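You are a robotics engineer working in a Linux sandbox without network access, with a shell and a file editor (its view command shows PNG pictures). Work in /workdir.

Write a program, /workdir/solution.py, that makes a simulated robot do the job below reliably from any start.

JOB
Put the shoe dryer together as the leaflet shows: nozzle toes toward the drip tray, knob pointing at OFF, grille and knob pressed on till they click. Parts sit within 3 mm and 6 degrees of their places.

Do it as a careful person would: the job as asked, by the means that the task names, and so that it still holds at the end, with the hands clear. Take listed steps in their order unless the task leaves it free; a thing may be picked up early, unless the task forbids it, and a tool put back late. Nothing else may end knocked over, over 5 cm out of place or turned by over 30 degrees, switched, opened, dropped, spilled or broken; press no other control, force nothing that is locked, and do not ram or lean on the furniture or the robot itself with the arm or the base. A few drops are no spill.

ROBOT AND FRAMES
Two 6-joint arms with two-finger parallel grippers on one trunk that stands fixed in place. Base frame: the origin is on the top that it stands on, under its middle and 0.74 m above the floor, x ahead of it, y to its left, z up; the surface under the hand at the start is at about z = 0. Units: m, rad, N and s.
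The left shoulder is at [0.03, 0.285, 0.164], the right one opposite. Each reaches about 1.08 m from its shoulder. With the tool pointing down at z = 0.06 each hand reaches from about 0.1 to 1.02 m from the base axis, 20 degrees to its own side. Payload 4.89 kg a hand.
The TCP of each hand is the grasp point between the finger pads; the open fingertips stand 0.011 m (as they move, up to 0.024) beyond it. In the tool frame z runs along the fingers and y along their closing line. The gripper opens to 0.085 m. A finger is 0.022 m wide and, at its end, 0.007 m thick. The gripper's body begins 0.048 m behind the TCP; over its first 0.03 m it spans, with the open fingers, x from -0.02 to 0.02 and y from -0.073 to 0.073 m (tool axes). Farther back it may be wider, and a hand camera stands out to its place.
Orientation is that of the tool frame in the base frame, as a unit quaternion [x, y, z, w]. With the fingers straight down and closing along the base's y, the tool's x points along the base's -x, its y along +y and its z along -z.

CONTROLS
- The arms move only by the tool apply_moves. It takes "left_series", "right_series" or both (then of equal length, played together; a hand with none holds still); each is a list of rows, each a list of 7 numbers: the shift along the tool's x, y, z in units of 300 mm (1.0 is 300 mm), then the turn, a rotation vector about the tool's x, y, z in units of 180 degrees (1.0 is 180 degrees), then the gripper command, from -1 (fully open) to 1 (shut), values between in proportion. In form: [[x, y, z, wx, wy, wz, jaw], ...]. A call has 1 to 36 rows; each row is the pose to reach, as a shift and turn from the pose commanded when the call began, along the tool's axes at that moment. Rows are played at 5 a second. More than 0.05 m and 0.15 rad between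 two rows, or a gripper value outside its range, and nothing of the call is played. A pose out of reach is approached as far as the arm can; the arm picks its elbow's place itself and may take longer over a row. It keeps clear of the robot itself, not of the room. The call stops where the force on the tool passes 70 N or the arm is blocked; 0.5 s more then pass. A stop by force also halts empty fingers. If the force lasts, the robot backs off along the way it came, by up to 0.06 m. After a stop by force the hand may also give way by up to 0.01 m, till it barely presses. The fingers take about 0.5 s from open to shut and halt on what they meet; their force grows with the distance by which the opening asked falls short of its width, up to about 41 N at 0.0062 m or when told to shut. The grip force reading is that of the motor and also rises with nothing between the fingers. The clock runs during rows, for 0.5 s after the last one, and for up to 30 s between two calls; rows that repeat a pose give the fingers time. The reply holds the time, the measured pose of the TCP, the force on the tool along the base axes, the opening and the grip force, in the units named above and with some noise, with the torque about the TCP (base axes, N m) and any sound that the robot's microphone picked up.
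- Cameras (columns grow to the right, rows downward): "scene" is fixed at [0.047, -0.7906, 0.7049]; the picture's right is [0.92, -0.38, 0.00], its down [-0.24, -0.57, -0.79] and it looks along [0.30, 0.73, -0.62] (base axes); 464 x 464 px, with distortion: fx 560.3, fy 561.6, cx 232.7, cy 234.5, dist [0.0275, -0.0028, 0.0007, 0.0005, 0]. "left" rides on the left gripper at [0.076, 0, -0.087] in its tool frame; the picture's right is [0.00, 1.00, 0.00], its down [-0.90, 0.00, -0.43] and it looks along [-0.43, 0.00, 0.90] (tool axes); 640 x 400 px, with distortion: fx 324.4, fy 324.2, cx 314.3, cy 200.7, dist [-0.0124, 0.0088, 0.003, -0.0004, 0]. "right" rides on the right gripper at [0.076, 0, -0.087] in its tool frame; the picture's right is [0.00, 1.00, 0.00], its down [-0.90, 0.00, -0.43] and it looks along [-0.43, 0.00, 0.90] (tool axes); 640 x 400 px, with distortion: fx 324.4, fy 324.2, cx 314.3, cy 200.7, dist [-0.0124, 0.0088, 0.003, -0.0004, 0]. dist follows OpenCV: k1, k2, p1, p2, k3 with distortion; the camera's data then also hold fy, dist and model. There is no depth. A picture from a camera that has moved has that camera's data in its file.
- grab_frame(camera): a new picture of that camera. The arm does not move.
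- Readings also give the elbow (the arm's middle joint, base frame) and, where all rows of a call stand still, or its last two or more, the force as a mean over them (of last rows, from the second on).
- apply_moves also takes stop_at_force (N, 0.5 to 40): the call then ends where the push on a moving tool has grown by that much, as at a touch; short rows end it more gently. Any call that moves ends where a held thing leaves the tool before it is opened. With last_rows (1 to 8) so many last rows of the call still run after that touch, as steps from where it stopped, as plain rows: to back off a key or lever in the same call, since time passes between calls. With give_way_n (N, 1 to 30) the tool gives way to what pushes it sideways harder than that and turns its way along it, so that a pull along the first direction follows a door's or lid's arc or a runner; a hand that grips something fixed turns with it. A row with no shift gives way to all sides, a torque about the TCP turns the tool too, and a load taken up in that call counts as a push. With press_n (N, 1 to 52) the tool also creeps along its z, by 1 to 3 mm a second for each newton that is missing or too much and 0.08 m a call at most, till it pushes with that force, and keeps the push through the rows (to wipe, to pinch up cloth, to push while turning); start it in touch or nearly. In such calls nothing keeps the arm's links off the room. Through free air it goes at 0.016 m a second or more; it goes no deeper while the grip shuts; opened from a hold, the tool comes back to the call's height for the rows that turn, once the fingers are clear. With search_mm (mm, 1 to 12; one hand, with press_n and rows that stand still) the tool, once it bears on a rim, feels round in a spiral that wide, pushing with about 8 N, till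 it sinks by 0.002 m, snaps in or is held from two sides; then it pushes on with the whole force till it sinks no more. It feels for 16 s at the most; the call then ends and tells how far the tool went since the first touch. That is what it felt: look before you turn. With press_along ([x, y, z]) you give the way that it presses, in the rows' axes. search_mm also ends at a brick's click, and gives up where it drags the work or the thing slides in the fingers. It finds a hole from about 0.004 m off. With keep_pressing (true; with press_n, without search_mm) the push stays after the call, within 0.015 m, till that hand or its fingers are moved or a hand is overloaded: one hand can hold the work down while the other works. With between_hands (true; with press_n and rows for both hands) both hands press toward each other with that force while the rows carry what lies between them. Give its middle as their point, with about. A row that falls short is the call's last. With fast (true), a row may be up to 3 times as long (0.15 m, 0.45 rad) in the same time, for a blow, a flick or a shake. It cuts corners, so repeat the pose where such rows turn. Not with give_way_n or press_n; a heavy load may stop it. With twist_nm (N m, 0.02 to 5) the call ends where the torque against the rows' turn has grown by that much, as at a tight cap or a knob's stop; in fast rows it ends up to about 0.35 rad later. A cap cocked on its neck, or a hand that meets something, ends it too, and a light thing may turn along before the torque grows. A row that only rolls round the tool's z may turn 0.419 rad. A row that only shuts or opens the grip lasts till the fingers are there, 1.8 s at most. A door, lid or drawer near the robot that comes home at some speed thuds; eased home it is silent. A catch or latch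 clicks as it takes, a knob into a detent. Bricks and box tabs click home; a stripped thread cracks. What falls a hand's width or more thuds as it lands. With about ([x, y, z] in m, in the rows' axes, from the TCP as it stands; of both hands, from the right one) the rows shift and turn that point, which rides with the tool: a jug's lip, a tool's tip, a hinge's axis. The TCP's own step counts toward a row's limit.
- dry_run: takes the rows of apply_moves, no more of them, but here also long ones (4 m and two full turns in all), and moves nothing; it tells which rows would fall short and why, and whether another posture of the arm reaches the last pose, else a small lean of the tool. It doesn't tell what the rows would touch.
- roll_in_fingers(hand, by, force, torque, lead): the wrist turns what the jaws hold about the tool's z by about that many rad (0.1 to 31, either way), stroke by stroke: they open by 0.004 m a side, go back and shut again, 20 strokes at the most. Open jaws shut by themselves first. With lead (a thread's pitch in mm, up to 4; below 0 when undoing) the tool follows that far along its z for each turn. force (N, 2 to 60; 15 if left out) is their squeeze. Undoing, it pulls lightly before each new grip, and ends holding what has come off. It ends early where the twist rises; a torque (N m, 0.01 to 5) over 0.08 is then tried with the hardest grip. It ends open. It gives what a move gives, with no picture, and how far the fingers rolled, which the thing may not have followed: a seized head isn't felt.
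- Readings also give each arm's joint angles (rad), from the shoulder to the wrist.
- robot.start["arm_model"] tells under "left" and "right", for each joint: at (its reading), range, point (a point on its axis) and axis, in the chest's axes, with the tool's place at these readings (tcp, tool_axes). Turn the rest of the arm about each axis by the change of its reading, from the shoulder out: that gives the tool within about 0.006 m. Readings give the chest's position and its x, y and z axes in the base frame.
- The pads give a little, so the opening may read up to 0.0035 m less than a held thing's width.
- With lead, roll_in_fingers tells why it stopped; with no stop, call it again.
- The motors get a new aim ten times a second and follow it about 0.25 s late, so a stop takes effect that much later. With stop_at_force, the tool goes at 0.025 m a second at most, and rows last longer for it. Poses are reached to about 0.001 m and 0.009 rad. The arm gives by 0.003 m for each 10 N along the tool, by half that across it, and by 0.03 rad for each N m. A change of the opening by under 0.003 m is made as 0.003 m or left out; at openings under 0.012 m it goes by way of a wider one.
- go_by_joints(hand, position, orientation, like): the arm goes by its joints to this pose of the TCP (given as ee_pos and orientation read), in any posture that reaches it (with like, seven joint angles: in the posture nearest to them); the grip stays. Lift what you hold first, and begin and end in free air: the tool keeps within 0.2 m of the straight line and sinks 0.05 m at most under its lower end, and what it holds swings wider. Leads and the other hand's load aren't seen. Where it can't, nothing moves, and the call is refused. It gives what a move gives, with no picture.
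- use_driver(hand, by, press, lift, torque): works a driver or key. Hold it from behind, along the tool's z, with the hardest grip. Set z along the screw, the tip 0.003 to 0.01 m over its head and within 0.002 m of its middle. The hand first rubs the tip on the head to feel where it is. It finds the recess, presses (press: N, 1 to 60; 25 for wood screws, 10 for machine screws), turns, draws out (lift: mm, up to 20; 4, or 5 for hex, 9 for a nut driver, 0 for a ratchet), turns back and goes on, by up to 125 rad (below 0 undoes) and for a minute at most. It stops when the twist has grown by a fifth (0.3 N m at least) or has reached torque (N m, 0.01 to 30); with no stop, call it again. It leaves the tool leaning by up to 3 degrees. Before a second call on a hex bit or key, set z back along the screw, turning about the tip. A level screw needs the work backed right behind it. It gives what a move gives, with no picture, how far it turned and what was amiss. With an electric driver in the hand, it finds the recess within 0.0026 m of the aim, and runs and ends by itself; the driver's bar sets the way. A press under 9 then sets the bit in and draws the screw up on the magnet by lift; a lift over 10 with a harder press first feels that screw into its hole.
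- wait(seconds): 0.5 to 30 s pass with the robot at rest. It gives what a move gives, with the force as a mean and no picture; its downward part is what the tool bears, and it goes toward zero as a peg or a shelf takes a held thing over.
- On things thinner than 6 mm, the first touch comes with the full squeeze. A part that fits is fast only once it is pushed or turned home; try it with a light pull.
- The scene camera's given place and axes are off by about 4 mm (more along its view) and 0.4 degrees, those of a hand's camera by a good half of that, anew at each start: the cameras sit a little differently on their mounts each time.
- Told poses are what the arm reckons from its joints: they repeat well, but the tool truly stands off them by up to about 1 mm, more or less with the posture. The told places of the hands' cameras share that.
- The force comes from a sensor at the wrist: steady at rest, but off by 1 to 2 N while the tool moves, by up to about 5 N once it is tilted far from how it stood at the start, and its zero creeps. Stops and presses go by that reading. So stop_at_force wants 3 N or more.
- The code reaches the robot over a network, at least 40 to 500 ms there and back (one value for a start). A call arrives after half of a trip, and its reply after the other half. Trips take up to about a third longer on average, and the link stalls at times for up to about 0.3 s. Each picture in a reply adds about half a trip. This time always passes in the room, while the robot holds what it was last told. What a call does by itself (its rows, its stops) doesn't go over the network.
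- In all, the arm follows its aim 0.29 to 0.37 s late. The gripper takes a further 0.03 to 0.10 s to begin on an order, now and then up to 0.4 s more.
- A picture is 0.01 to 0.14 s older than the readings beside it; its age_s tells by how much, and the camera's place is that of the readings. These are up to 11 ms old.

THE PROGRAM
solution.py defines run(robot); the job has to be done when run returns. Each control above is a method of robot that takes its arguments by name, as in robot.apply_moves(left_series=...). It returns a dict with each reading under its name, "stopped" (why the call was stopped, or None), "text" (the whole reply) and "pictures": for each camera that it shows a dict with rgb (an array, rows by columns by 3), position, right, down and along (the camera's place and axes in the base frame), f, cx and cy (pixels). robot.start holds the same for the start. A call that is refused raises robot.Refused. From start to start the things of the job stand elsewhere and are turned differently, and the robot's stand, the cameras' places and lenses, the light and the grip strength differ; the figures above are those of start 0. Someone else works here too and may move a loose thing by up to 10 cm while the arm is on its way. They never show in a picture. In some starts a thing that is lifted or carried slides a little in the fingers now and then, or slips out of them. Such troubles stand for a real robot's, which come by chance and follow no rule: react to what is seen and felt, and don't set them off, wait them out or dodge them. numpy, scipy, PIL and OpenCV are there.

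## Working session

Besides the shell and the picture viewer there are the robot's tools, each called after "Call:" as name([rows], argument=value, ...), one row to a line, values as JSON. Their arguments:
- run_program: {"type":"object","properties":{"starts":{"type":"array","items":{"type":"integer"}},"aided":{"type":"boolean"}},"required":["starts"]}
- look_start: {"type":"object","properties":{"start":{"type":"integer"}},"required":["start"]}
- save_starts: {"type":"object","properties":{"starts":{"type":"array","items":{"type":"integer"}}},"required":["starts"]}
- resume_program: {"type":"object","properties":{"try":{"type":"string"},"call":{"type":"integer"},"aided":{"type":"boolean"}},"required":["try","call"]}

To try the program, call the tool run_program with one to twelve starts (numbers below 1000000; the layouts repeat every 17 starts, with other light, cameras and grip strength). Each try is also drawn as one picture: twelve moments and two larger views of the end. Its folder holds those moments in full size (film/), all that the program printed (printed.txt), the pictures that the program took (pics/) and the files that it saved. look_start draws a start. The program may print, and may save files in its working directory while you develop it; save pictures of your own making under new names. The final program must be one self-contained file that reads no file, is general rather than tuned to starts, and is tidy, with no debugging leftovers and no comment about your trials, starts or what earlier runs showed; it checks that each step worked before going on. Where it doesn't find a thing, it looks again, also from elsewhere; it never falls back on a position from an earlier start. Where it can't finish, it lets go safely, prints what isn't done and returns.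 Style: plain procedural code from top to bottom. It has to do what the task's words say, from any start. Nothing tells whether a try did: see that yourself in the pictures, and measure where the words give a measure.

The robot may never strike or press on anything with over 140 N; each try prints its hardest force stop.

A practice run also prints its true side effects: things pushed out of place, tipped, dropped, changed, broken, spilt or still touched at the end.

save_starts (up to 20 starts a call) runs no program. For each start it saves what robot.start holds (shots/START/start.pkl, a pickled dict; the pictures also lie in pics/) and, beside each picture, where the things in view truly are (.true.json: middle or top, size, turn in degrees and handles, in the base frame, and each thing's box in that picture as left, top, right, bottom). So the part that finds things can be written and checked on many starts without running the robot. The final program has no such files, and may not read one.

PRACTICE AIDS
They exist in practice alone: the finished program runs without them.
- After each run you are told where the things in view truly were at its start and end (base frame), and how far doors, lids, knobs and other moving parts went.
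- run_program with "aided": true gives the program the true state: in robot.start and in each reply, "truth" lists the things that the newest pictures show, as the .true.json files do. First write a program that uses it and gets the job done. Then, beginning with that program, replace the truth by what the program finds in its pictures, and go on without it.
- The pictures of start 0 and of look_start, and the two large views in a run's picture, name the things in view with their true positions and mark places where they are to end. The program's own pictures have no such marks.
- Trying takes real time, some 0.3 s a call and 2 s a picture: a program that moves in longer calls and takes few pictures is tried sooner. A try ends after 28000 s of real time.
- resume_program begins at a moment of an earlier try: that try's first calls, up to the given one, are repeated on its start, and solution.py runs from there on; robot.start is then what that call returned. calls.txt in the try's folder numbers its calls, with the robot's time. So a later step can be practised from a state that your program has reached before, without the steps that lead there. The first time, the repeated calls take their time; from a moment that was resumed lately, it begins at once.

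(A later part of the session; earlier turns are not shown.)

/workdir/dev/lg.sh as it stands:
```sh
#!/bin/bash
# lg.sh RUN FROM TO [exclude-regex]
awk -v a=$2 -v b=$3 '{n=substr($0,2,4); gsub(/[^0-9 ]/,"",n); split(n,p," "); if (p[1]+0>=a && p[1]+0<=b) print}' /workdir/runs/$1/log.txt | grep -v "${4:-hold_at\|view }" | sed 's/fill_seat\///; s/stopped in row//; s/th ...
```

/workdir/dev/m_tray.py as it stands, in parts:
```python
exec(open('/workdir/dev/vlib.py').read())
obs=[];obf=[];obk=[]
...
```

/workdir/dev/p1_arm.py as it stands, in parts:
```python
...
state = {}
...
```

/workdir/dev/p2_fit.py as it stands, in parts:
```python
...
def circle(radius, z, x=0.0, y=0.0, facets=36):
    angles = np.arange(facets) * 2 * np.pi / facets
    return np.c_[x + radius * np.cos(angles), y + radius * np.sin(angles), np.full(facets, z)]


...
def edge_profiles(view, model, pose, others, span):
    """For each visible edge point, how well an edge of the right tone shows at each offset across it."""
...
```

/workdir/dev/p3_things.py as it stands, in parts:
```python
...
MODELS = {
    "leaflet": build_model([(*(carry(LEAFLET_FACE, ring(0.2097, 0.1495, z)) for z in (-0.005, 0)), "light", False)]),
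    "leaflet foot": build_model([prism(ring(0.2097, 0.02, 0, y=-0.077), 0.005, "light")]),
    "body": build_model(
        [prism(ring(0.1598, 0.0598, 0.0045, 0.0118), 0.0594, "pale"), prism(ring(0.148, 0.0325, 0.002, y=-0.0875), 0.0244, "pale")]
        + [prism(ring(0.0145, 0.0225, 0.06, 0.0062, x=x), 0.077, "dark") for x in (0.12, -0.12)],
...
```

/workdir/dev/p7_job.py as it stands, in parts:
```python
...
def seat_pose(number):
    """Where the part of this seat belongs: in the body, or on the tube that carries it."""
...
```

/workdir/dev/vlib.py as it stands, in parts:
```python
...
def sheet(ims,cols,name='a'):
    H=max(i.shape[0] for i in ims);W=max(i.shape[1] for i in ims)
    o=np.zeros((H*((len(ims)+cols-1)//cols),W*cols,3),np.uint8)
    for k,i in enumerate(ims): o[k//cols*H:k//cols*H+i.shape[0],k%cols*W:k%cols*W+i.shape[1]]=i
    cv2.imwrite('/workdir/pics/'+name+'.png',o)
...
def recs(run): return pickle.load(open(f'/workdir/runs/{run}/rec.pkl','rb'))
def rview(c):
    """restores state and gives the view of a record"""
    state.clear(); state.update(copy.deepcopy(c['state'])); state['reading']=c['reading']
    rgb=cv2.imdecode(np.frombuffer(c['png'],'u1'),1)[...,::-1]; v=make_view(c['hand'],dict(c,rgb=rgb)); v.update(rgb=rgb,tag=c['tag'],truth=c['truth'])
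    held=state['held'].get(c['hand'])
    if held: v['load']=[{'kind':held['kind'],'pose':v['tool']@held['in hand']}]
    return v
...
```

```bash
cd /workdir; for s in 5 6; do echo "== $s"; n=$(grep "SEAT 4" runs/013_start$s/log.txt | head -1 | cut -c2-4); dev/lg.sh 013_start$s $n $((n+28)) "follow\|set_jaws\|take/glide\|hold_at\|thing\|look_around\|survey\|  go "; done
```

```text
== 5
[129 269.5] view 34 left fill_seat age 0.038
[129 269.5] body [-0.26,0.03,-0.0] [0.0,-0.0,-0.04] seat [-0.26,0.03,-0.0] [0.0,-0.0,-0.04] sup 0.93 seen 0.60 [332.7,52.7,54.0] yaw -89.9 tilt 0.0 TRUE [333.0,53.0,0.0] 
[129 269.5] misfit grille None [-0.2,0.0,54.0] yaw 120.1 tilt 0.0 sup 0.98 seen 1.00 TRUE [333.0,53.0,54.0] yaw -15.0 tilt 0
[129 269.5] SEAT 4 tray
[129 269.5] take tray [240.2,386.0,-0.0] yaw 104.5 tilt 0.0 right tilt 0 width 0.003 open 0.027 score 0.0336 goal [242.7,52.6,14.0] yaw 90.1 tilt 0.0
[133 282.9] view 35 right take age 0.033
[141 299.1] view 36 right insert/sight age 0.042
[141 299.1] held [4.94,0.18,9.57] [0.02,6.89,0.11] sup 0.23 seen 0.29 [242.6,47.9,109.4] yaw 89.8 tilt 6.7 TRUE [242.0,50.0,109.0] yaw -90.0 tilt 3
[141 299.1] body [0.02,0.28,0.0] [0.0,-0.0,-0.02] seat [0.02,0.31,0.0] [0.0,-0.0,-0.02] sup 0.95 seen 0.31 [242.7,52.9,14.0] yaw -90.0 tilt 0.0 TRUE [333.0,53.0,0.0] yaw 
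[143 302.1] view 37 right insert/sight age 0.043
[143 302.1] held [-0.42,0.0,0.14] [0.0,0.51,0.01] sup 0.32 seen 0.35 [242.9,53.5,38.0] yaw 90.1 tilt 0.7 TRUE [243.0,53.0,36.0] yaw -90.0 tilt 4
[143 302.1] body [0.04,-0.04,0.0] [0.0,0.0,0.0] seat [0.04,-0.04,0.0] [0.0,0.0,0.0] sup 0.89 seen 0.08 [242.8,52.9,14.0] yaw -90.0 tilt 0.0 TRUE [333.0,53.0,0.0] yaw -90.
[146 307.5] r insert/feel_in/glide 9 {'saf': 3.5} [222.2,-3.4,57.0] F [0.9,0.1,0.6] T [-0.07,0.09,0.01] w 0.0029 STOP 8 
[147 309.2] r insert/feel_in/press 4 {'press_n': 6} [222.3,-3.0,56.4] F [-0.09,-0.3,3.56] T [-0.37,0.05,-0.03] w 0.0029 
[149 313.9] r let_go 9 [222.1,-4.4,174.7] F [0.3,0.3,-0.4] T [-0.03,0.04,0.0] w 0.0147 
[150 313.9] view 38 right fill_seat age 0.047
[150 313.9] body [0.13,0.08,0.0] [0.0,-0.0,-0.01] seat [0.13,0.09,0.0] [0.0,-0.0,-0.01] sup 0.97 seen 0.37 [242.9,53.0,14.0] yaw -90.0 tilt 0.0 TRUE [333.0,53.0,0.0] yaw 
[150 313.9] misfit tray the tray does not sit right [0.1,-90.6,21.0] yaw 179.9 tilt 1.3 sup 0.93 seen 0.71 TRUE [244.0,54.0,14.0] yaw -90.0 tilt 0
[150 313.9] ! fill_seat the tray does not sit right
[150 313.9] PRINT the tray does not sit right
[150 313.9] RECOVER
[150 313.9] SEAT 4 tray
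[150 313.9] take tray [242.3,52.9,21.0] yaw 90.0 tilt 1.3 right tilt 0 width 0.003 open 0.027 score 0.0345 goal [242.9,53.0,14.0] yaw 90.0 tilt 0.0
[153 317.4] view 39 right take age 0.047
[157 327.3] LOSE tray [241.5,53.1,21.2] yaw 90.1 tilt 1.4 sup 0.94 seen 0.77 0.9401197604790419
[157 327.3] ! take the tray is not in the fingers
[157 327.3] ! fill_seat the tray is not in the fingers
[157 327.3] PRINT the tray is not in the fingers
[157 327.3] RECOVER
== 6
[150 300.4] view 36 left fill_seat age 0.044
[150 300.4] body [-0.05,-0.06,0.0] [-0.0,0.0,-0.01] seat [-0.05,-0.06,0.0] [-0.0,0.0,-0.01] sup 0.75 seen 0.52 [331.6,-26.0,54.0] yaw -4.2 tilt 0.0 TRUE [332.0,-26.0,0.0]
[150 300.4] misfit grille None [-0.1,0.0,54.0] yaw 29.4 tilt 0.0 sup 0.98 seen 1.00 TRUE [332.0,-26.0,54.0] yaw -66.0 tilt 0
[150 300.4] SEAT 4 tray
[150 300.4] take tray [127.4,218.2,0.0] yaw 37.4 tilt 0.0 right tilt 0 width 0.003 open 0.027 score 0.0347 goal [324.9,-115.7,14.0] yaw -4.2 tilt 0.0
[154 311.7] view 37 right take age 0.043
[162 326.8] view 38 right insert/sight age 0.027
[162 326.8] held [0.09,-0.18,0.01] [-0.0,-0.03,-0.1] sup 0.58 seen 0.29 [322.6,-116.3,118.5] yaw -4.2 tilt 0.3 TRUE [323.0,-117.0,118.0] yaw 176.0 tilt 0
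[162 326.8] body [-0.06,0.12,0.0] [-0.0,0.0,0.01] seat [-0.05,0.12,0.0] [-0.0,0.0,0.01] sup 0.89 seen 0.36 [324.9,-115.6,14.0] yaw -4.2 tilt 0.0 TRUE [332.0,-26.0,0.0] ya
[164 329.3] view 39 right insert/sight age 0.044
[164 329.3] held [-0.35,-0.04,-2.57] [0.0,-1.27,-0.02] sup 0.50 seen 0.29 [325.6,-115.9,41.7] yaw -4.2 tilt 1.4 TRUE [325.0,-116.0,39.0] yaw 176.0 tilt 0
[164 329.3] body [-0.16,0.02,-0.0] [0.0,-0.0,-0.0] seat [-0.16,0.02,-0.0] [0.0,-0.0,-0.0] sup 0.89 seen 0.11 [324.7,-115.6,14.0] yaw -4.2 tilt 0.0 TRUE [332.0,-26.0,0.0] 
[167 333.4] r insert/feel_in/glide 8 {'saf': 3.5} [269.1,-132.0,59.1] F [0.2,0.6,-0.3] T [0.06,0.06,-0.02] w 0.0033 STOP 5 
[168 334.9] r insert/feel_in/press 4 {'press_n': 6} [269.4,-132.2,55.5] F [0.43,3.33,0.95] T [0.14,-0.14,-0.06] w 0.0033 
[169 336.4] r insert/feel_in/glide 4 {'saf': 3.5} [269.4,-132.0,51.0] F [0.0,0.5,1.0] T [0.02,-0.02,-0.04] w 0.0029 STOP 4 
[170 337.9] r insert/feel_in/press 4 {'press_n': 6} [269.5,-132.0,51.0] F [-1.7,-0.13,5.29] T [0.02,-0.2,-0.02] w 0.0029 
[172 342.2] r let_go 9 [270.2,-131.6,168.7] F [0.6,0.2,-0.4] T [-0.02,0.07,0.0] w 0.0147 
[173 342.2] view 40 right fill_seat age 0.037
[173 342.2] body [0.34,-0.04,0.0] [-0.0,0.0,0.01] seat [0.35,-0.04,0.0] [-0.0,0.0,0.01] sup 0.88 seen 0.41 [325.1,-115.6,14.0] yaw -4.2 tilt 0.0 TRUE [332.0,-26.0,0.0] ya
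[173 342.2] misfit tray the tray does not sit right [0.3,-91.1,18.5] yaw -0.0 tilt 1.7 sup 0.91 seen 0.72 TRUE [326.0,-115.0,14.0] yaw 176.0 tilt 0
[173 342.2] ! fill_seat the tray does not sit right
[173 342.2] PRINT the tray does not sit right
[173 342.2] RECOVER
[173 342.2] SEAT 4 tray
[173 342.2] take tray [325.3,-116.7,18.5] yaw -4.2 tilt 1.7 left tilt 0 width 0.003 open 0.027 score 0.0350 goal [325.1,-115.6,14.0] yaw -4.2 tilt 0.0
[177 351.1] view 41 left take age 0.025
```

```bash
cd /workdir; cat > dev/t2.py <<'EOF'
exec(open('/workdir/dev/vlib.py').read())
ims=[]
def full(v,kind,pose,others=()):
    im=(255*(v['rgb'][...,::-1]/255.)**.75).astype('u1').copy(); im=cv2.resize(im,None,fx=1.3,fy=1.3,interpolation=cv2.INTER_CUBIC); f=edge_profiles(v,MODELS[kind],pose,others,3)
    if f:
        good=((np.abs(f['offsets'])<1.3)&(f['merit']>.25)).any(1)
        for p,g in zip(f['pixels'],good): cv2.circle(im,tuple(map(int,np.round(((p+.5)*1.3-.5)*16))),14,(0,255,0) if g else (0,0,255),-1,cv2.LINE_AA,4)
    return im
for s,i,j in((5,36,38),(6,38,40)):
    R=recs(f'013_start{s}')
    v=rview(R[i]); v['load']=[]; ims.append(full(v,'tray',v['tool']@state['held']['right']['in hand']))
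    v=rview(R[j]); ims.append(full(v,'tray',seat_pose(4),[state['body']]))
sheet(ims,2)
EOF
python3 dev/t2.py
```

```text
(no output)
```

View /workdir/pics/a.png

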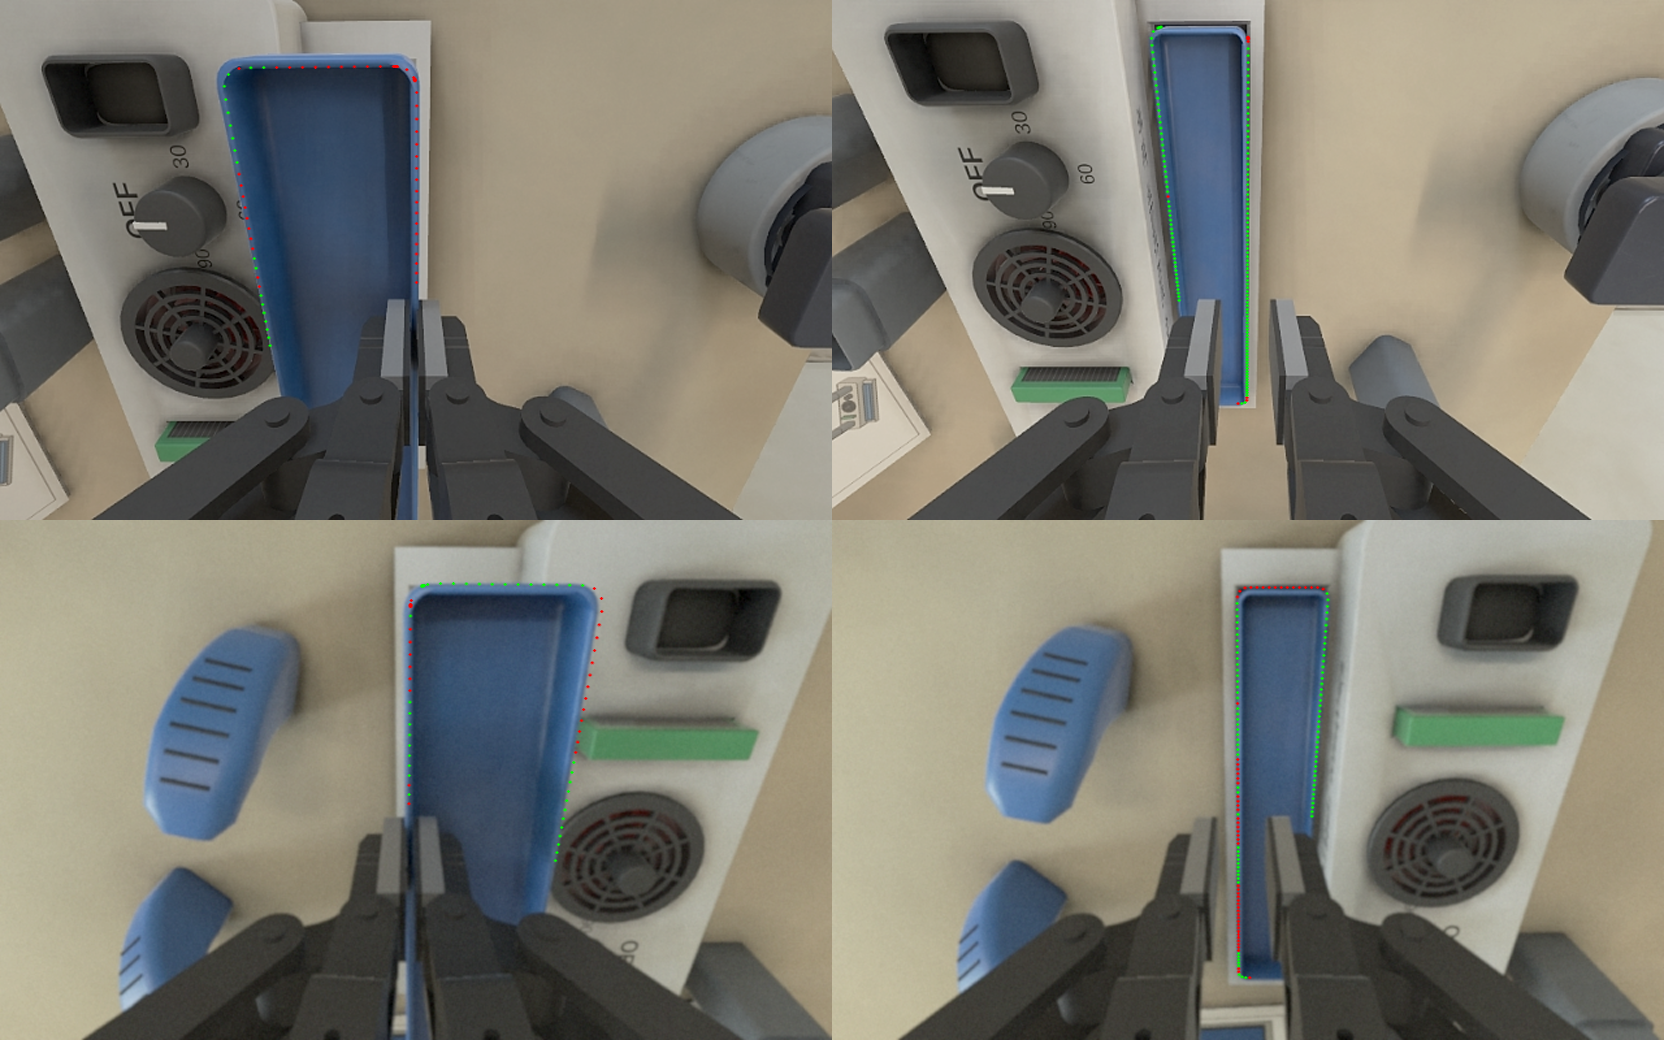

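```bash
cd /workdir; cat >> dev/vlib.py <<'EOF'
def full(v,items,k=1.3):
    """items: (kind,pose,others)"""
    im=(255*(v['rgb'][...,::-1]/255.)**.75).astype('u1').copy(); im=cv2.resize(im,None,fx=k,fy=k,interpolation=cv2.INTER_CUBIC)
    for kind,pose,others in items:
        f=edge_profiles(v,MODELS[kind],pose,others,3)
        if f:
            good=((np.abs(f['offsets'])<1.3)&(f['merit']>.25)).any(1)
            for p,g in zip(f['pixels'],good): cv2.circle(im,tuple(map(int,np.round(((p+.5)*k-.5)*16))),14,(0,255,0) if g else (0,0,255),-1,cv2.LINE_AA,4)
    return im
EOF
for s in 0 8 12; do n=$(grep "come off" runs/013_start$s/log.txt | head -1 | cut -c2-4); dev/lg.sh 013_start$s $((n-2)) $n "follow\|set_jaws\|take/glide\|thing\|look_around\|survey\|  go \|PRINT\| ! "; done; for s in 0 8 12; do n=$(grep "not in the fingers" runs/013_start$s/log.txt | head -1 | cut -c2-4); dev/lg.sh 013_start$s $((n-5)) $((n+12)) "thing [bltn]\|  go \|PRINT\| ! \|look/go"; done
```

```text
[239 565.0] l let_go 9 [352.7,-141.8,326.9] F [0.0,-0.1,-0.3] T [0.0,0.01,0.0] w 0.0481 
[240 565.0] view 54 left fill_seat age 0.055
[240 565.0] LOSE tube [351.8,-141.7,60.0] yaw -86.8 tilt 0.0 sup 0.14 seen 0.45 None
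[240 565.0] RECOVER
[247 492.8] r let_go 9 [145.5,-3.5,326.5] F [0.6,0.1,-1.0] T [-0.02,0.09,-0.01] w 0.048 
[248 492.8] view 56 right fill_seat age 0.027
[248 492.8] LOSE tube [146.4,-3.3,60.0] yaw -13.7 tilt 0.0 sup 0.13 seen 0.46 None
[248 492.8] RECOVER
[271 546.3] l let_go 9 [303.5,-34.6,326.9] F [0.0,-0.6,0.0] T [0.1,0.01,-0.01] w 0.0479 
[272 546.3] view 58 left fill_seat age 0.041
[272 546.3] LOSE tube [303.9,-34.7,60.0] yaw 91.3 tilt 0.0 sup 0.25 seen 0.45 None
[272 546.3] RECOVER
[113 270.3] l take/go/follow 24 [203.5,-333.3,159.5] F [0.1,0.1,0.3] T [-0.03,0.02,0.02] w 0.0424 
[114 270.3] view 31 left take age 0.04
[115 272.3] l take/glide 2 [204.9,-333.7,143.6] F [0.1,-0.2,0.3] T [0.03,0.04,0.03] w 0.0424 
[116 277.6] l take/glide 21 {'saf': 6} [204.8,-334.2,43.3] F [0.0,0.0,0.4] T [-0.02,-0.01,0.0] w 0.0424 
[117 279.2] l take/glide 3 {'saf': 6} [204.9,-334.1,39.0] F [0.1,0.3,0.5] T [-0.05,-0.01,0.02] w 0.0424 
[118 280.9] l take/set_jaws 2 [204.9,-333.9,38.9] F [-0.11,0.11,0.36] T [0.0,-0.02,0.01] w 0.0 
[118 280.9] LOSE grille [204.8,-333.5,0.0] yaw 17.0 tilt 0.0 sup 0.95 seen 1.00 0.9547038327526133
[118 280.9] RECOVER
[119 282.5] l recover/set_jaws 2 [204.9,-333.9,38.9] F [-0.18,0.07,0.28] T [-0.02,-0.04,0.01] w 0.0119 
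[120 287.5] l recover/rise_clear/glide 11 {'saf': 12} [204.6,-333.1,138.7] F [0.0,-0.1,-0.1] T [0.0,0.01,-0.02] w 0.0119 
[121 289.4] l recover/set_jaws 2 [204.6,-333.1,138.6] F [-0.02,0.08,-0.08] T [-0.02,-0.01,-0.02] w 0.0853 
[122 291.2] r recover/set_jaws 2 [442.5,37.7,651.2] F [-0.01,-0.11,-2.23] T [0.17,-0.22,-0.07] w 0.0853 
[124 294.1] view 32 left <lambda>/look_around/look age 0.031
[127 307.1] view 33 right <lambda>/look_around/look age 0.021
[130 316.4] view 34 left <lambda>/look_around/look age 0.04
[130 316.4] thing wheel [345.9,-21.6,21.9] yaw 32.7 tilt 0.2 worth 0.96 seat 1
[130 316.4] thing filter [342.3,48.8,22.0] yaw 92.4 tilt 0.0 worth 0.78 seat 0
[130 316.4] thing knob [338.4,-92.0,60.0] yaw -87.4 tilt 0.0 worth 0.97 seat 2
[130 316.4] thing grille [226.9,-260.4,-0.0] yaw 1.1 tilt 0.0 worth 1.00 seat None
[130 316.4] walls 0.69 0.538 0.6310000000000001
[130 316.4] SEAT 3 grille
[130 316.4] take grille [226.9,-260.4,-0.0] yaw 1.1 tilt 0.0 left tilt 0 width 0.018 open 0.042 score 0.0360 goal [345.6,-21.2,54.0] yaw 32.7 tilt 0.0
[103 225.4] r take/go/follow 17 [455.2,-376.8,147.9] F [0.5,0.3,0.4] T [-0.03,0.08,0.01] w 0.0552 
[104 225.4] view 29 right take age 0.024
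[105 226.8] r take/glide 2 [455.0,-376.8,133.3] F [0.2,0.1,0.4] T [0.0,0.03,0.01] w 0.0552 
[106 231.7] r take/glide 21 {'saf': 6} [453.7,-377.6,32.0] F [-0.1,0.1,0.3] T [-0.02,-0.01,0.02] w 0.0552 
[107 232.8] r take/glide 2 {'saf': 6} [454.7,-377.9,28.7] F [0.0,0.2,0.2] T [-0.03,0.0,0.02] w 0.0552 
[108 234.4] r take/set_jaws 2 [454.5,-377.9,28.6] F [-0.01,0.1,0.37] T [-0.02,0.0,0.02] w 0.0 
[108 234.4] LOSE knob [454.2,-378.0,0.0] yaw 114.6 tilt 0.0 sup 1.00 seen 1.00 1.0
[108 234.4] RECOVER
[109 235.7] r recover/set_jaws 2 [454.5,-378.0,28.6] F [-0.02,0.11,0.38] T [-0.03,0.03,0.02] w 0.012 
[110 241.3] r recover/rise_clear/glide 13 {'saf': 12} [454.8,-378.1,148.8] F [0.2,0.0,-0.1] T [-0.01,0.04,0.0] w 0.012 
[111 242.8] l recover/set_jaws 2 [593.4,286.0,437.0] F [-0.36,0.24,1.0] T [-0.03,0.04,0.01] w 0.0852 
[112 244.3] r recover/set_jaws 2 [454.5,-378.0,148.7] F [0.33,0.25,0.01] T [-0.07,0.02,0.0] w 0.0852 
[114 246.5] view 30 right <lambda>/look_around/look age 0.024
[116 250.0] view 31 right <lambda>/look_around/look age 0.051
[118 255.9] view 32 right <lambda>/look_around/look age 0.053
[118 255.9] thing wheel [261.8,-32.0,22.2] yaw 16.3 tilt 0.0 worth 0.96 seat 1
[118 255.9] thing filter [330.1,-48.5,22.0] yaw -14.0 tilt 0.0 worth 0.74 seat 0
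[118 255.9] thing grille [110.1,-277.3,-0.0] yaw 12.4 tilt 0.0 worth 0.89 seat None
[118 255.9] thing knob [432.7,-426.3,-0.0] yaw 111.7 tilt 0.0 worth 0.96 seat None
[118 255.9] walls 0.69 0.5900000000000001 0.5790000000000001
[118 255.9] SEAT 2 knob
[118 255.9] take knob [432.7,-426.3,-0.0] yaw 111.7 tilt 0.0 right tilt 0 width 0.031 open 0.055 score 0.0331 goal [196.5,-4.9,60.0] yaw 166.3 tilt 0.0
[119 257.8] r take/set_jaws 2 [454.8,-319.1,297.2] F [0.17,0.04,-0.03] T [-0.01,0.0,0.01] w 0.0552 
[120 260.9] r take/go/follow 12 [432.0,-425.7,147.9] F [0.1,0.1,0.6] T [0.0,0.03,0.01] w 0.0552 
[ 50 110.2] r take/glide 21 {'saf': 6} [139.7,243.7,28.7] F [0.4,0.4,0.1] T [-0.05,0.09,-0.02] w 0.0779 
[ 51 111.4] r take/glide 2 {'saf': 6} [139.6,243.5,24.7] F [0.6,-0.7,0.5] T [0.1,0.14,0.03] w 0.0779 
[ 52 113.5] r take/set_jaws 2 [139.8,243.6,25.4] F [0.2,0.11,0.06] T [0.05,-0.07,0.0] w 0.054 
[ 53 115.1] r take/glide 4 {'saf': 12} [139.8,243.4,36.6] F [-0.2,-0.5,-1.0] T [0.06,-0.03,-0.01] w 0.054 
[ 54 117.0] r take/glide 6 [139.7,243.4,145.8] F [1.4,1.0,-0.1] T [-0.14,0.22,-0.07] w 0.054 
[ 55 124.8] RECOVER
[ 55 124.8] LOSE filter [394.9,425.0,132.3] yaw 172.3 tilt 84.4 sup 0.95 seen 0.99 0.42251864846769743
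[ 56 126.2] r recover/set_jaws 2 [419.6,430.5,153.7] F [0.59,-0.16,0.4] T [0.01,0.09,0.01] w 0.0122 
[ 57 127.3] l recover/set_jaws 2 [259.7,-140.3,650.3] F [-1.44,2.5,0.32] T [-0.24,-0.12,-0.01] w 0.0851 
[ 58 129.1] r recover/set_jaws 2 [419.7,430.5,153.6] F [0.59,-0.18,0.4] T [0.01,0.08,0.0] w 0.0847 
[ 61 140.3] view 20 left <lambda>/look_around/look age 0.026
[ 63 143.8] view 21 left <lambda>/look_around/look age 0.033
[ 65 149.8] view 22 left <lambda>/look_around/look age 0.037
[ 65 149.8] thing wheel [81.9,-90.9,0.0] yaw 3.5 tilt 0.0 worth 0.97 seat None
[ 65 149.8] thing grille [150.4,-281.3,-0.0] yaw -4.1 tilt 0.0 worth 0.91 seat None
[ 65 149.8] thing knob [414.3,-309.4,0.0] yaw -64.5 tilt 0.0 worth 0.98 seat None
[ 65 149.8] thing filter [413.6,444.1,7.0] yaw 16.1 tilt 90.0 worth 0.95 seat None
[ 65 149.8] walls 0.6900000000000001 0.6880000000000002 0.47900000000000004
[ 65 149.8] SEAT 0 filter
[ 65 149.8] plan_help True cpu 1.0
[ 65 149.8] take filter [413.6,444.1,7.0] yaw 16.1 tilt 90.0 left tilt 15 width 0.0695 open 0.085 score 0.0166 goal [533.2,487.6,7.0] yaw -30.0 tilt 90.0
[ 66 153.6] l take/set_jaws 2 [419.2,493.8,296.2] F [0.17,-0.64,0.6] T [0.07,0.01,0.01] w 0.0851 
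[ 67 157.8] l take/go/follow 17 [387.6,427.6,141.5] F [0.6,-0.3,0.8] T [0.05,0.04,-0.02] w 0.0851 
```

```bash
cd /workdir; f() { n=$(grep "SEAT $2 " runs/013_start$1/log.txt | tail -1 | cut -c2-4); m=$(grep "SEAT $(($2+1)) " runs/013_start$1/log.txt | head -1 | cut -c2-4); echo "== $1 $2"; W=150 dev/lg.sh 013_start$1 $((n+1)) $m "follow\|set_jaws\|take/glide\|thing\|view\|  go \|PRINT\| ! \|time_s\|let_go\|SEAT\|take" | sed 's/insert\///; s/feel_in\///; s/ w 0.[0-9]*//; s/body.*seat \[.*\] sup/body sup/'; }; f 8 0; f 6 0; f 0 4
```

```text
== 8 0
[ 56 126.5] held [-0.05,-0.03,0.0] [0.0,-0.0,-0.01] sup 0.85 seen 0.59 [330.6,-48.6,120.6] yaw -13.8 tilt 0.4 TRUE [330.0,-49.0,120.0] yaw 166.0 tilt 
[ 56 126.5] body sup 0.98 seen 0.58 [330.4,-48.0,22.0] yaw 166.3 tilt 0.0 T
[ 57 128.4] l hold_at/glide 5 [329.9,-47.5,139.7] F [0.3,-0.1,0.5] T [0.01,0.05,0.01] 
[ 58 128.4] held [-7.98,0.03,2.03] [0.0,-6.51,0.01] sup 0.86 seen 0.59 [328.1,-55.4,71.2] yaw -13.8 tilt 6.3 TRUE [330.0,-49.0,73.0] yaw 166.0 tilt 0
[ 58 128.4] body sup 0.99 seen 0.41 [330.1,-47.9,22.0] yaw 166.3 tilt 0.0 TRUE 
[ 59 130.2] l hold_at/glide 4 [330.3,-47.6,137.0] F [0.1,0.0,0.6] T [-0.01,0.02,0.02] 
[ 60 131.3] l hold_at/glide 2 [330.3,-47.5,131.7] F [0.3,-0.1,0.1] T [0.04,0.05,0.03] 
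[ 61 133.3] l glide 22 {'saf': 3.5} [330.7,-47.4,122.8] F [-0.3,-0.4,1.5] T [0.04,-0.03,0.01] STOP 7 
[ 62 134.8] l press 4 {'press_n': 6} [330.8,-47.6,122.5] F [-0.58,-0.61,4.75] T [0.16,0.0,0.02] 
[ 63 136.3] l press 4 {'press_n': 6} [330.3,-47.7,122.5] F [0.76,-0.4,5.49] T [0.16,-0.03,-0.01] 
[ 64 153.3] l press 4 {'press_n': 10,'search_mm': 4} [332.6,-47.3,120.2] F [-0.99,-1.84,8.06] T [0.2,0.19,0.09] 
[ 65 154.8] l press 4 {'press_n': 6} [332.5,-47.5,120.1] F [-3.67,-0.09,6.16] T [0.2,0.08,0.08] 
[ 66 157.5] l glide 10 {'saf': 10} [333.1,-47.0,147.2] F [-0.6,0.1,-0.5] T [0.0,-0.09,-0.04] 
[ 67 157.5] held [0.05,0.12,0.0] [0.0,-0.01,0.03] sup 0.08 seen 0.61 [333.0,-47.3,78.3] yaw -14.7 tilt 0.2 TRUE [334.0,-42.0,75.0] yaw 165.0 tilt 12
[ 67 157.5] body sup 0.97 seen 0.42 [330.1,-47.8,22.0] yaw 166.3 tilt 0.0 TRUE [
[ 68 158.9] l hold_at/glide 2 [329.9,-47.8,141.7] F [-0.2,0.1,0.9] T [0.0,-0.04,0.01] 
[ 69 158.9] held [8.31,-0.23,3.46] [-0.03,7.61,-0.05] sup 0.12 seen 0.61 [331.7,-39.7,70.3] yaw -13.7 tilt 7.7 TRUE [331.0,-43.0,69.0] yaw 166.0 tilt 
[ 69 158.9] body sup 1.00 seen 0.38 [330.1,-47.9,22.0] yaw 166.3 tilt 0.0 TRU
[ 70 160.9] l hold_at/glide 5 [330.9,-46.7,139.9] F [-0.4,0.2,0.3] T [-0.02,-0.05,0.0] 
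[ 71 162.0] l hold_at/glide 2 [329.9,-46.3,134.9] F [-0.1,-0.4,0.5] T [0.08,-0.02,0.0] 
[ 72 164.1] l glide 22 {'saf': 3.5} [330.5,-46.6,125.7] F [0.8,-0.2,0.1] T [0.01,-0.03,0.01] STOP 7 
[ 73 165.6] l press 4 {'press_n': 6} [330.4,-47.0,123.6] F [1.65,-0.42,2.61] T [0.04,-0.18,0.05] 
[ 74 166.7] l glide 16 {'saf': 3.5} [330.6,-47.2,123.6] F [1.0,-0.3,1.7] T [-0.03,-0.04,0.04] STOP 2 
[ 75 168.2] l press 4 {'press_n': 6} [330.7,-47.4,123.5] F [-0.83,-0.07,5.17] T [0.14,-0.1,0.04] 
[ 76 174.7] l press 4 {'press_n': 10,'search_mm': 4} [331.3,-46.4,88.1] F [-0.49,1.23,4.71] T [-0.01,0.07,0.01] STOP 4 it sank
[ 79 178.7] body sup 0.92 seen 0.70 [330.2,-47.7,22.0] yaw 166.3 tilt 0.0 TRUE 
[ 79 178.7] misfit filter None [-70.2,0.8,22.0] yaw 179.7 tilt 0.0 sup 0.87 seen 0.77 TRUE [330.0,-49.0,22.0] yaw 166.0 tilt 0
== 6 0
[ 56 121.5] held [-0.03,-0.13,-0.0] [-0.01,-0.0,-0.02] sup 0.81 seen 0.59 [262.8,-20.9,121.2] yaw -3.9 tilt 0.4 TRUE [262.0,-21.0,121.0] yaw -4.0 tilt
[ 56 121.5] body sup 0.94 seen 0.75 [261.9,-20.6,22.0] yaw -4.2 tilt 0.0 
[ 57 123.6] l hold_at/glide 6 [260.6,-20.7,138.9] F [0.0,-0.6,0.2] T [0.11,0.01,0.0] 
[ 58 123.6] held [-3.88,-0.32,0.25] [-0.03,-0.85,-0.06] sup 0.76 seen 0.59 [260.5,-24.0,72.9] yaw -4.4 tilt 0.7 TRUE [261.0,-20.0,73.0] yaw -4.0 tilt 
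[ 58 123.6] body sup 0.98 seen 0.57 [261.6,-20.4,22.0] yaw -4.2 tilt 0.0 TRUE [
[ 59 125.0] l hold_at/glide 2 [262.4,-17.9,134.2] F [0.3,-0.3,0.2] T [0.06,0.06,0.0] 
[ 60 126.1] l hold_at/glide 2 [261.3,-17.7,128.7] F [0.2,-0.2,0.2] T [0.03,0.05,-0.01] 
[ 61 127.5] l glide 22 {'saf': 3.5} [261.1,-18.6,125.0] F [0.3,-0.4,0.7] T [-0.04,0.04,-0.02] STOP 4 
[ 62 129.0] l press 4 {'press_n': 6} [261.6,-19.4,124.3] F [-0.29,-2.82,3.61] T [-0.14,0.09,0.0] 
[ 63 130.5] l press 4 {'press_n': 6} [261.3,-20.2,123.3] F [0.4,-2.98,4.76] T [-0.07,0.06,-0.03] 
[ 64 132.1] l press 4 {'press_n': 6} [261.6,-20.8,122.6] F [-0.43,-3.35,4.64] T [-0.11,0.06,0.0] 
[ 65 133.6] l press 4 {'press_n': 6} [261.6,-21.0,115.8] F [0.33,-1.13,0.42] T [-0.03,0.02,-0.01] 
[ 66 137.4] l glide 15 {'saf': 3.5} [261.5,-21.2,88.1] F [0.4,-0.4,0.5] T [-0.02,0.0,-0.02] STOP 15 
[ 67 138.9] l press 4 {'press_n': 6} [261.7,-21.1,88.0] F [-0.45,0.36,5.17] T [-0.12,0.12,-0.02] 
[ 70 143.2] body sup 0.92 seen 0.85 [261.8,-20.3,22.0] yaw -4.2 tilt 0.0 TRUE 
[ 70 143.2] misfit filter None [-70.1,-0.2,22.0] yaw 0.2 tilt 0.0 sup 0.91 seen 0.76 TRUE [262.0,-21.0,22.0] yaw -4.0 tilt 0
[ 70 143.2] plan_help True cpu 0.5
== 0 4
[164 391.9] held [-0.14,0.27,-2.99] [0.02,-0.68,0.16] sup 0.23 seen 0.33 [256.1,-24.6,121.5] yaw 92.6 tilt 0.8 TRUE [256.0,-24.0,118.0] yaw 93.0 tilt 
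[164 391.9] body sup 0.94 seen 0.30 [255.8,-25.5,14.0] yaw -87.3 tilt 0.0 TRUE
[165 395.1] r hold_at/glide 8 [237.3,-81.8,73.7] F [-0.2,0.3,0.5] T [-0.07,-0.02,-0.01] 
[166 395.1] held [-0.0,0.04,-0.0] [0.0,0.01,0.0] sup 0.96 seen 0.34 [256.0,-26.0,38.3] yaw 92.8 tilt 0.5 TRUE [256.0,-26.0,34.0] yaw 93.0 tilt 1
[166 395.1] body sup 1.00 seen 0.06 [256.0,-25.5,14.0] yaw -87.3 tilt 0.0 TRUE [346
[167 397.1] r hold_at/glide 2 [237.3,-80.7,68.9] F [-0.1,0.2,0.4] T [-0.06,-0.01,0.0] 
[168 398.6] r hold_at/glide 2 [237.3,-80.6,63.8] F [0.4,-0.2,0.6] T [0.08,0.07,0.01] 
[169 400.5] r glide 9 {'saf': 3.5} [237.9,-80.6,59.5] F [1.0,0.5,-0.3] T [-0.09,-0.05,-0.05] STOP 5 
[170 402.4] r press 4 {'press_n': 6} [237.7,-80.7,53.5] F [1.39,-1.11,0.56] T [-0.07,-0.11,-0.04] 
[171 403.9] r glide 3 {'saf': 3.5} [237.9,-80.5,51.9] F [-1.2,-0.1,1.9] T [-0.04,-0.17,-0.07] STOP 3 
[172 405.8] r press 4 {'press_n': 6} [237.9,-81.0,51.9] F [-1.0,0.54,4.43] T [-0.03,-0.13,-0.04] 
[173 407.6] r press 4 {'press_n': 6} [238.0,-80.7,51.8] F [-0.99,-0.52,5.84] T [-0.1,-0.1,-0.03] 
[174 409.5] r press 4 {'press_n': 6} [237.7,-80.8,51.9] F [1.47,0.99,5.27] T [-0.1,-0.22,-0.03] 
[175 411.3] r press 4 {'press_n': 6} [237.7,-80.5,51.9] F [1.12,-1.52,4.8] T [-0.04,-0.21,-0.04] 
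[176 428.8] r press 4 {'press_n': 10,'search_mm': 4} [238.3,-82.0,51.0] F [-0.17,-0.01,7.34] T [0.06,0.08,0.01] 
[179 434.1] body sup 0.79 seen 0.35 [255.9,-25.7,14.0] yaw -87.3 tilt 0.0 T
[179 434.1] misfit tray None [0.4,-89.3,14.0] yaw 180.0 tilt 0.0 sup 0.87 seen 0.73 TRUE [256.0,-26.0,14.0] yaw 93.0 tilt 0
```

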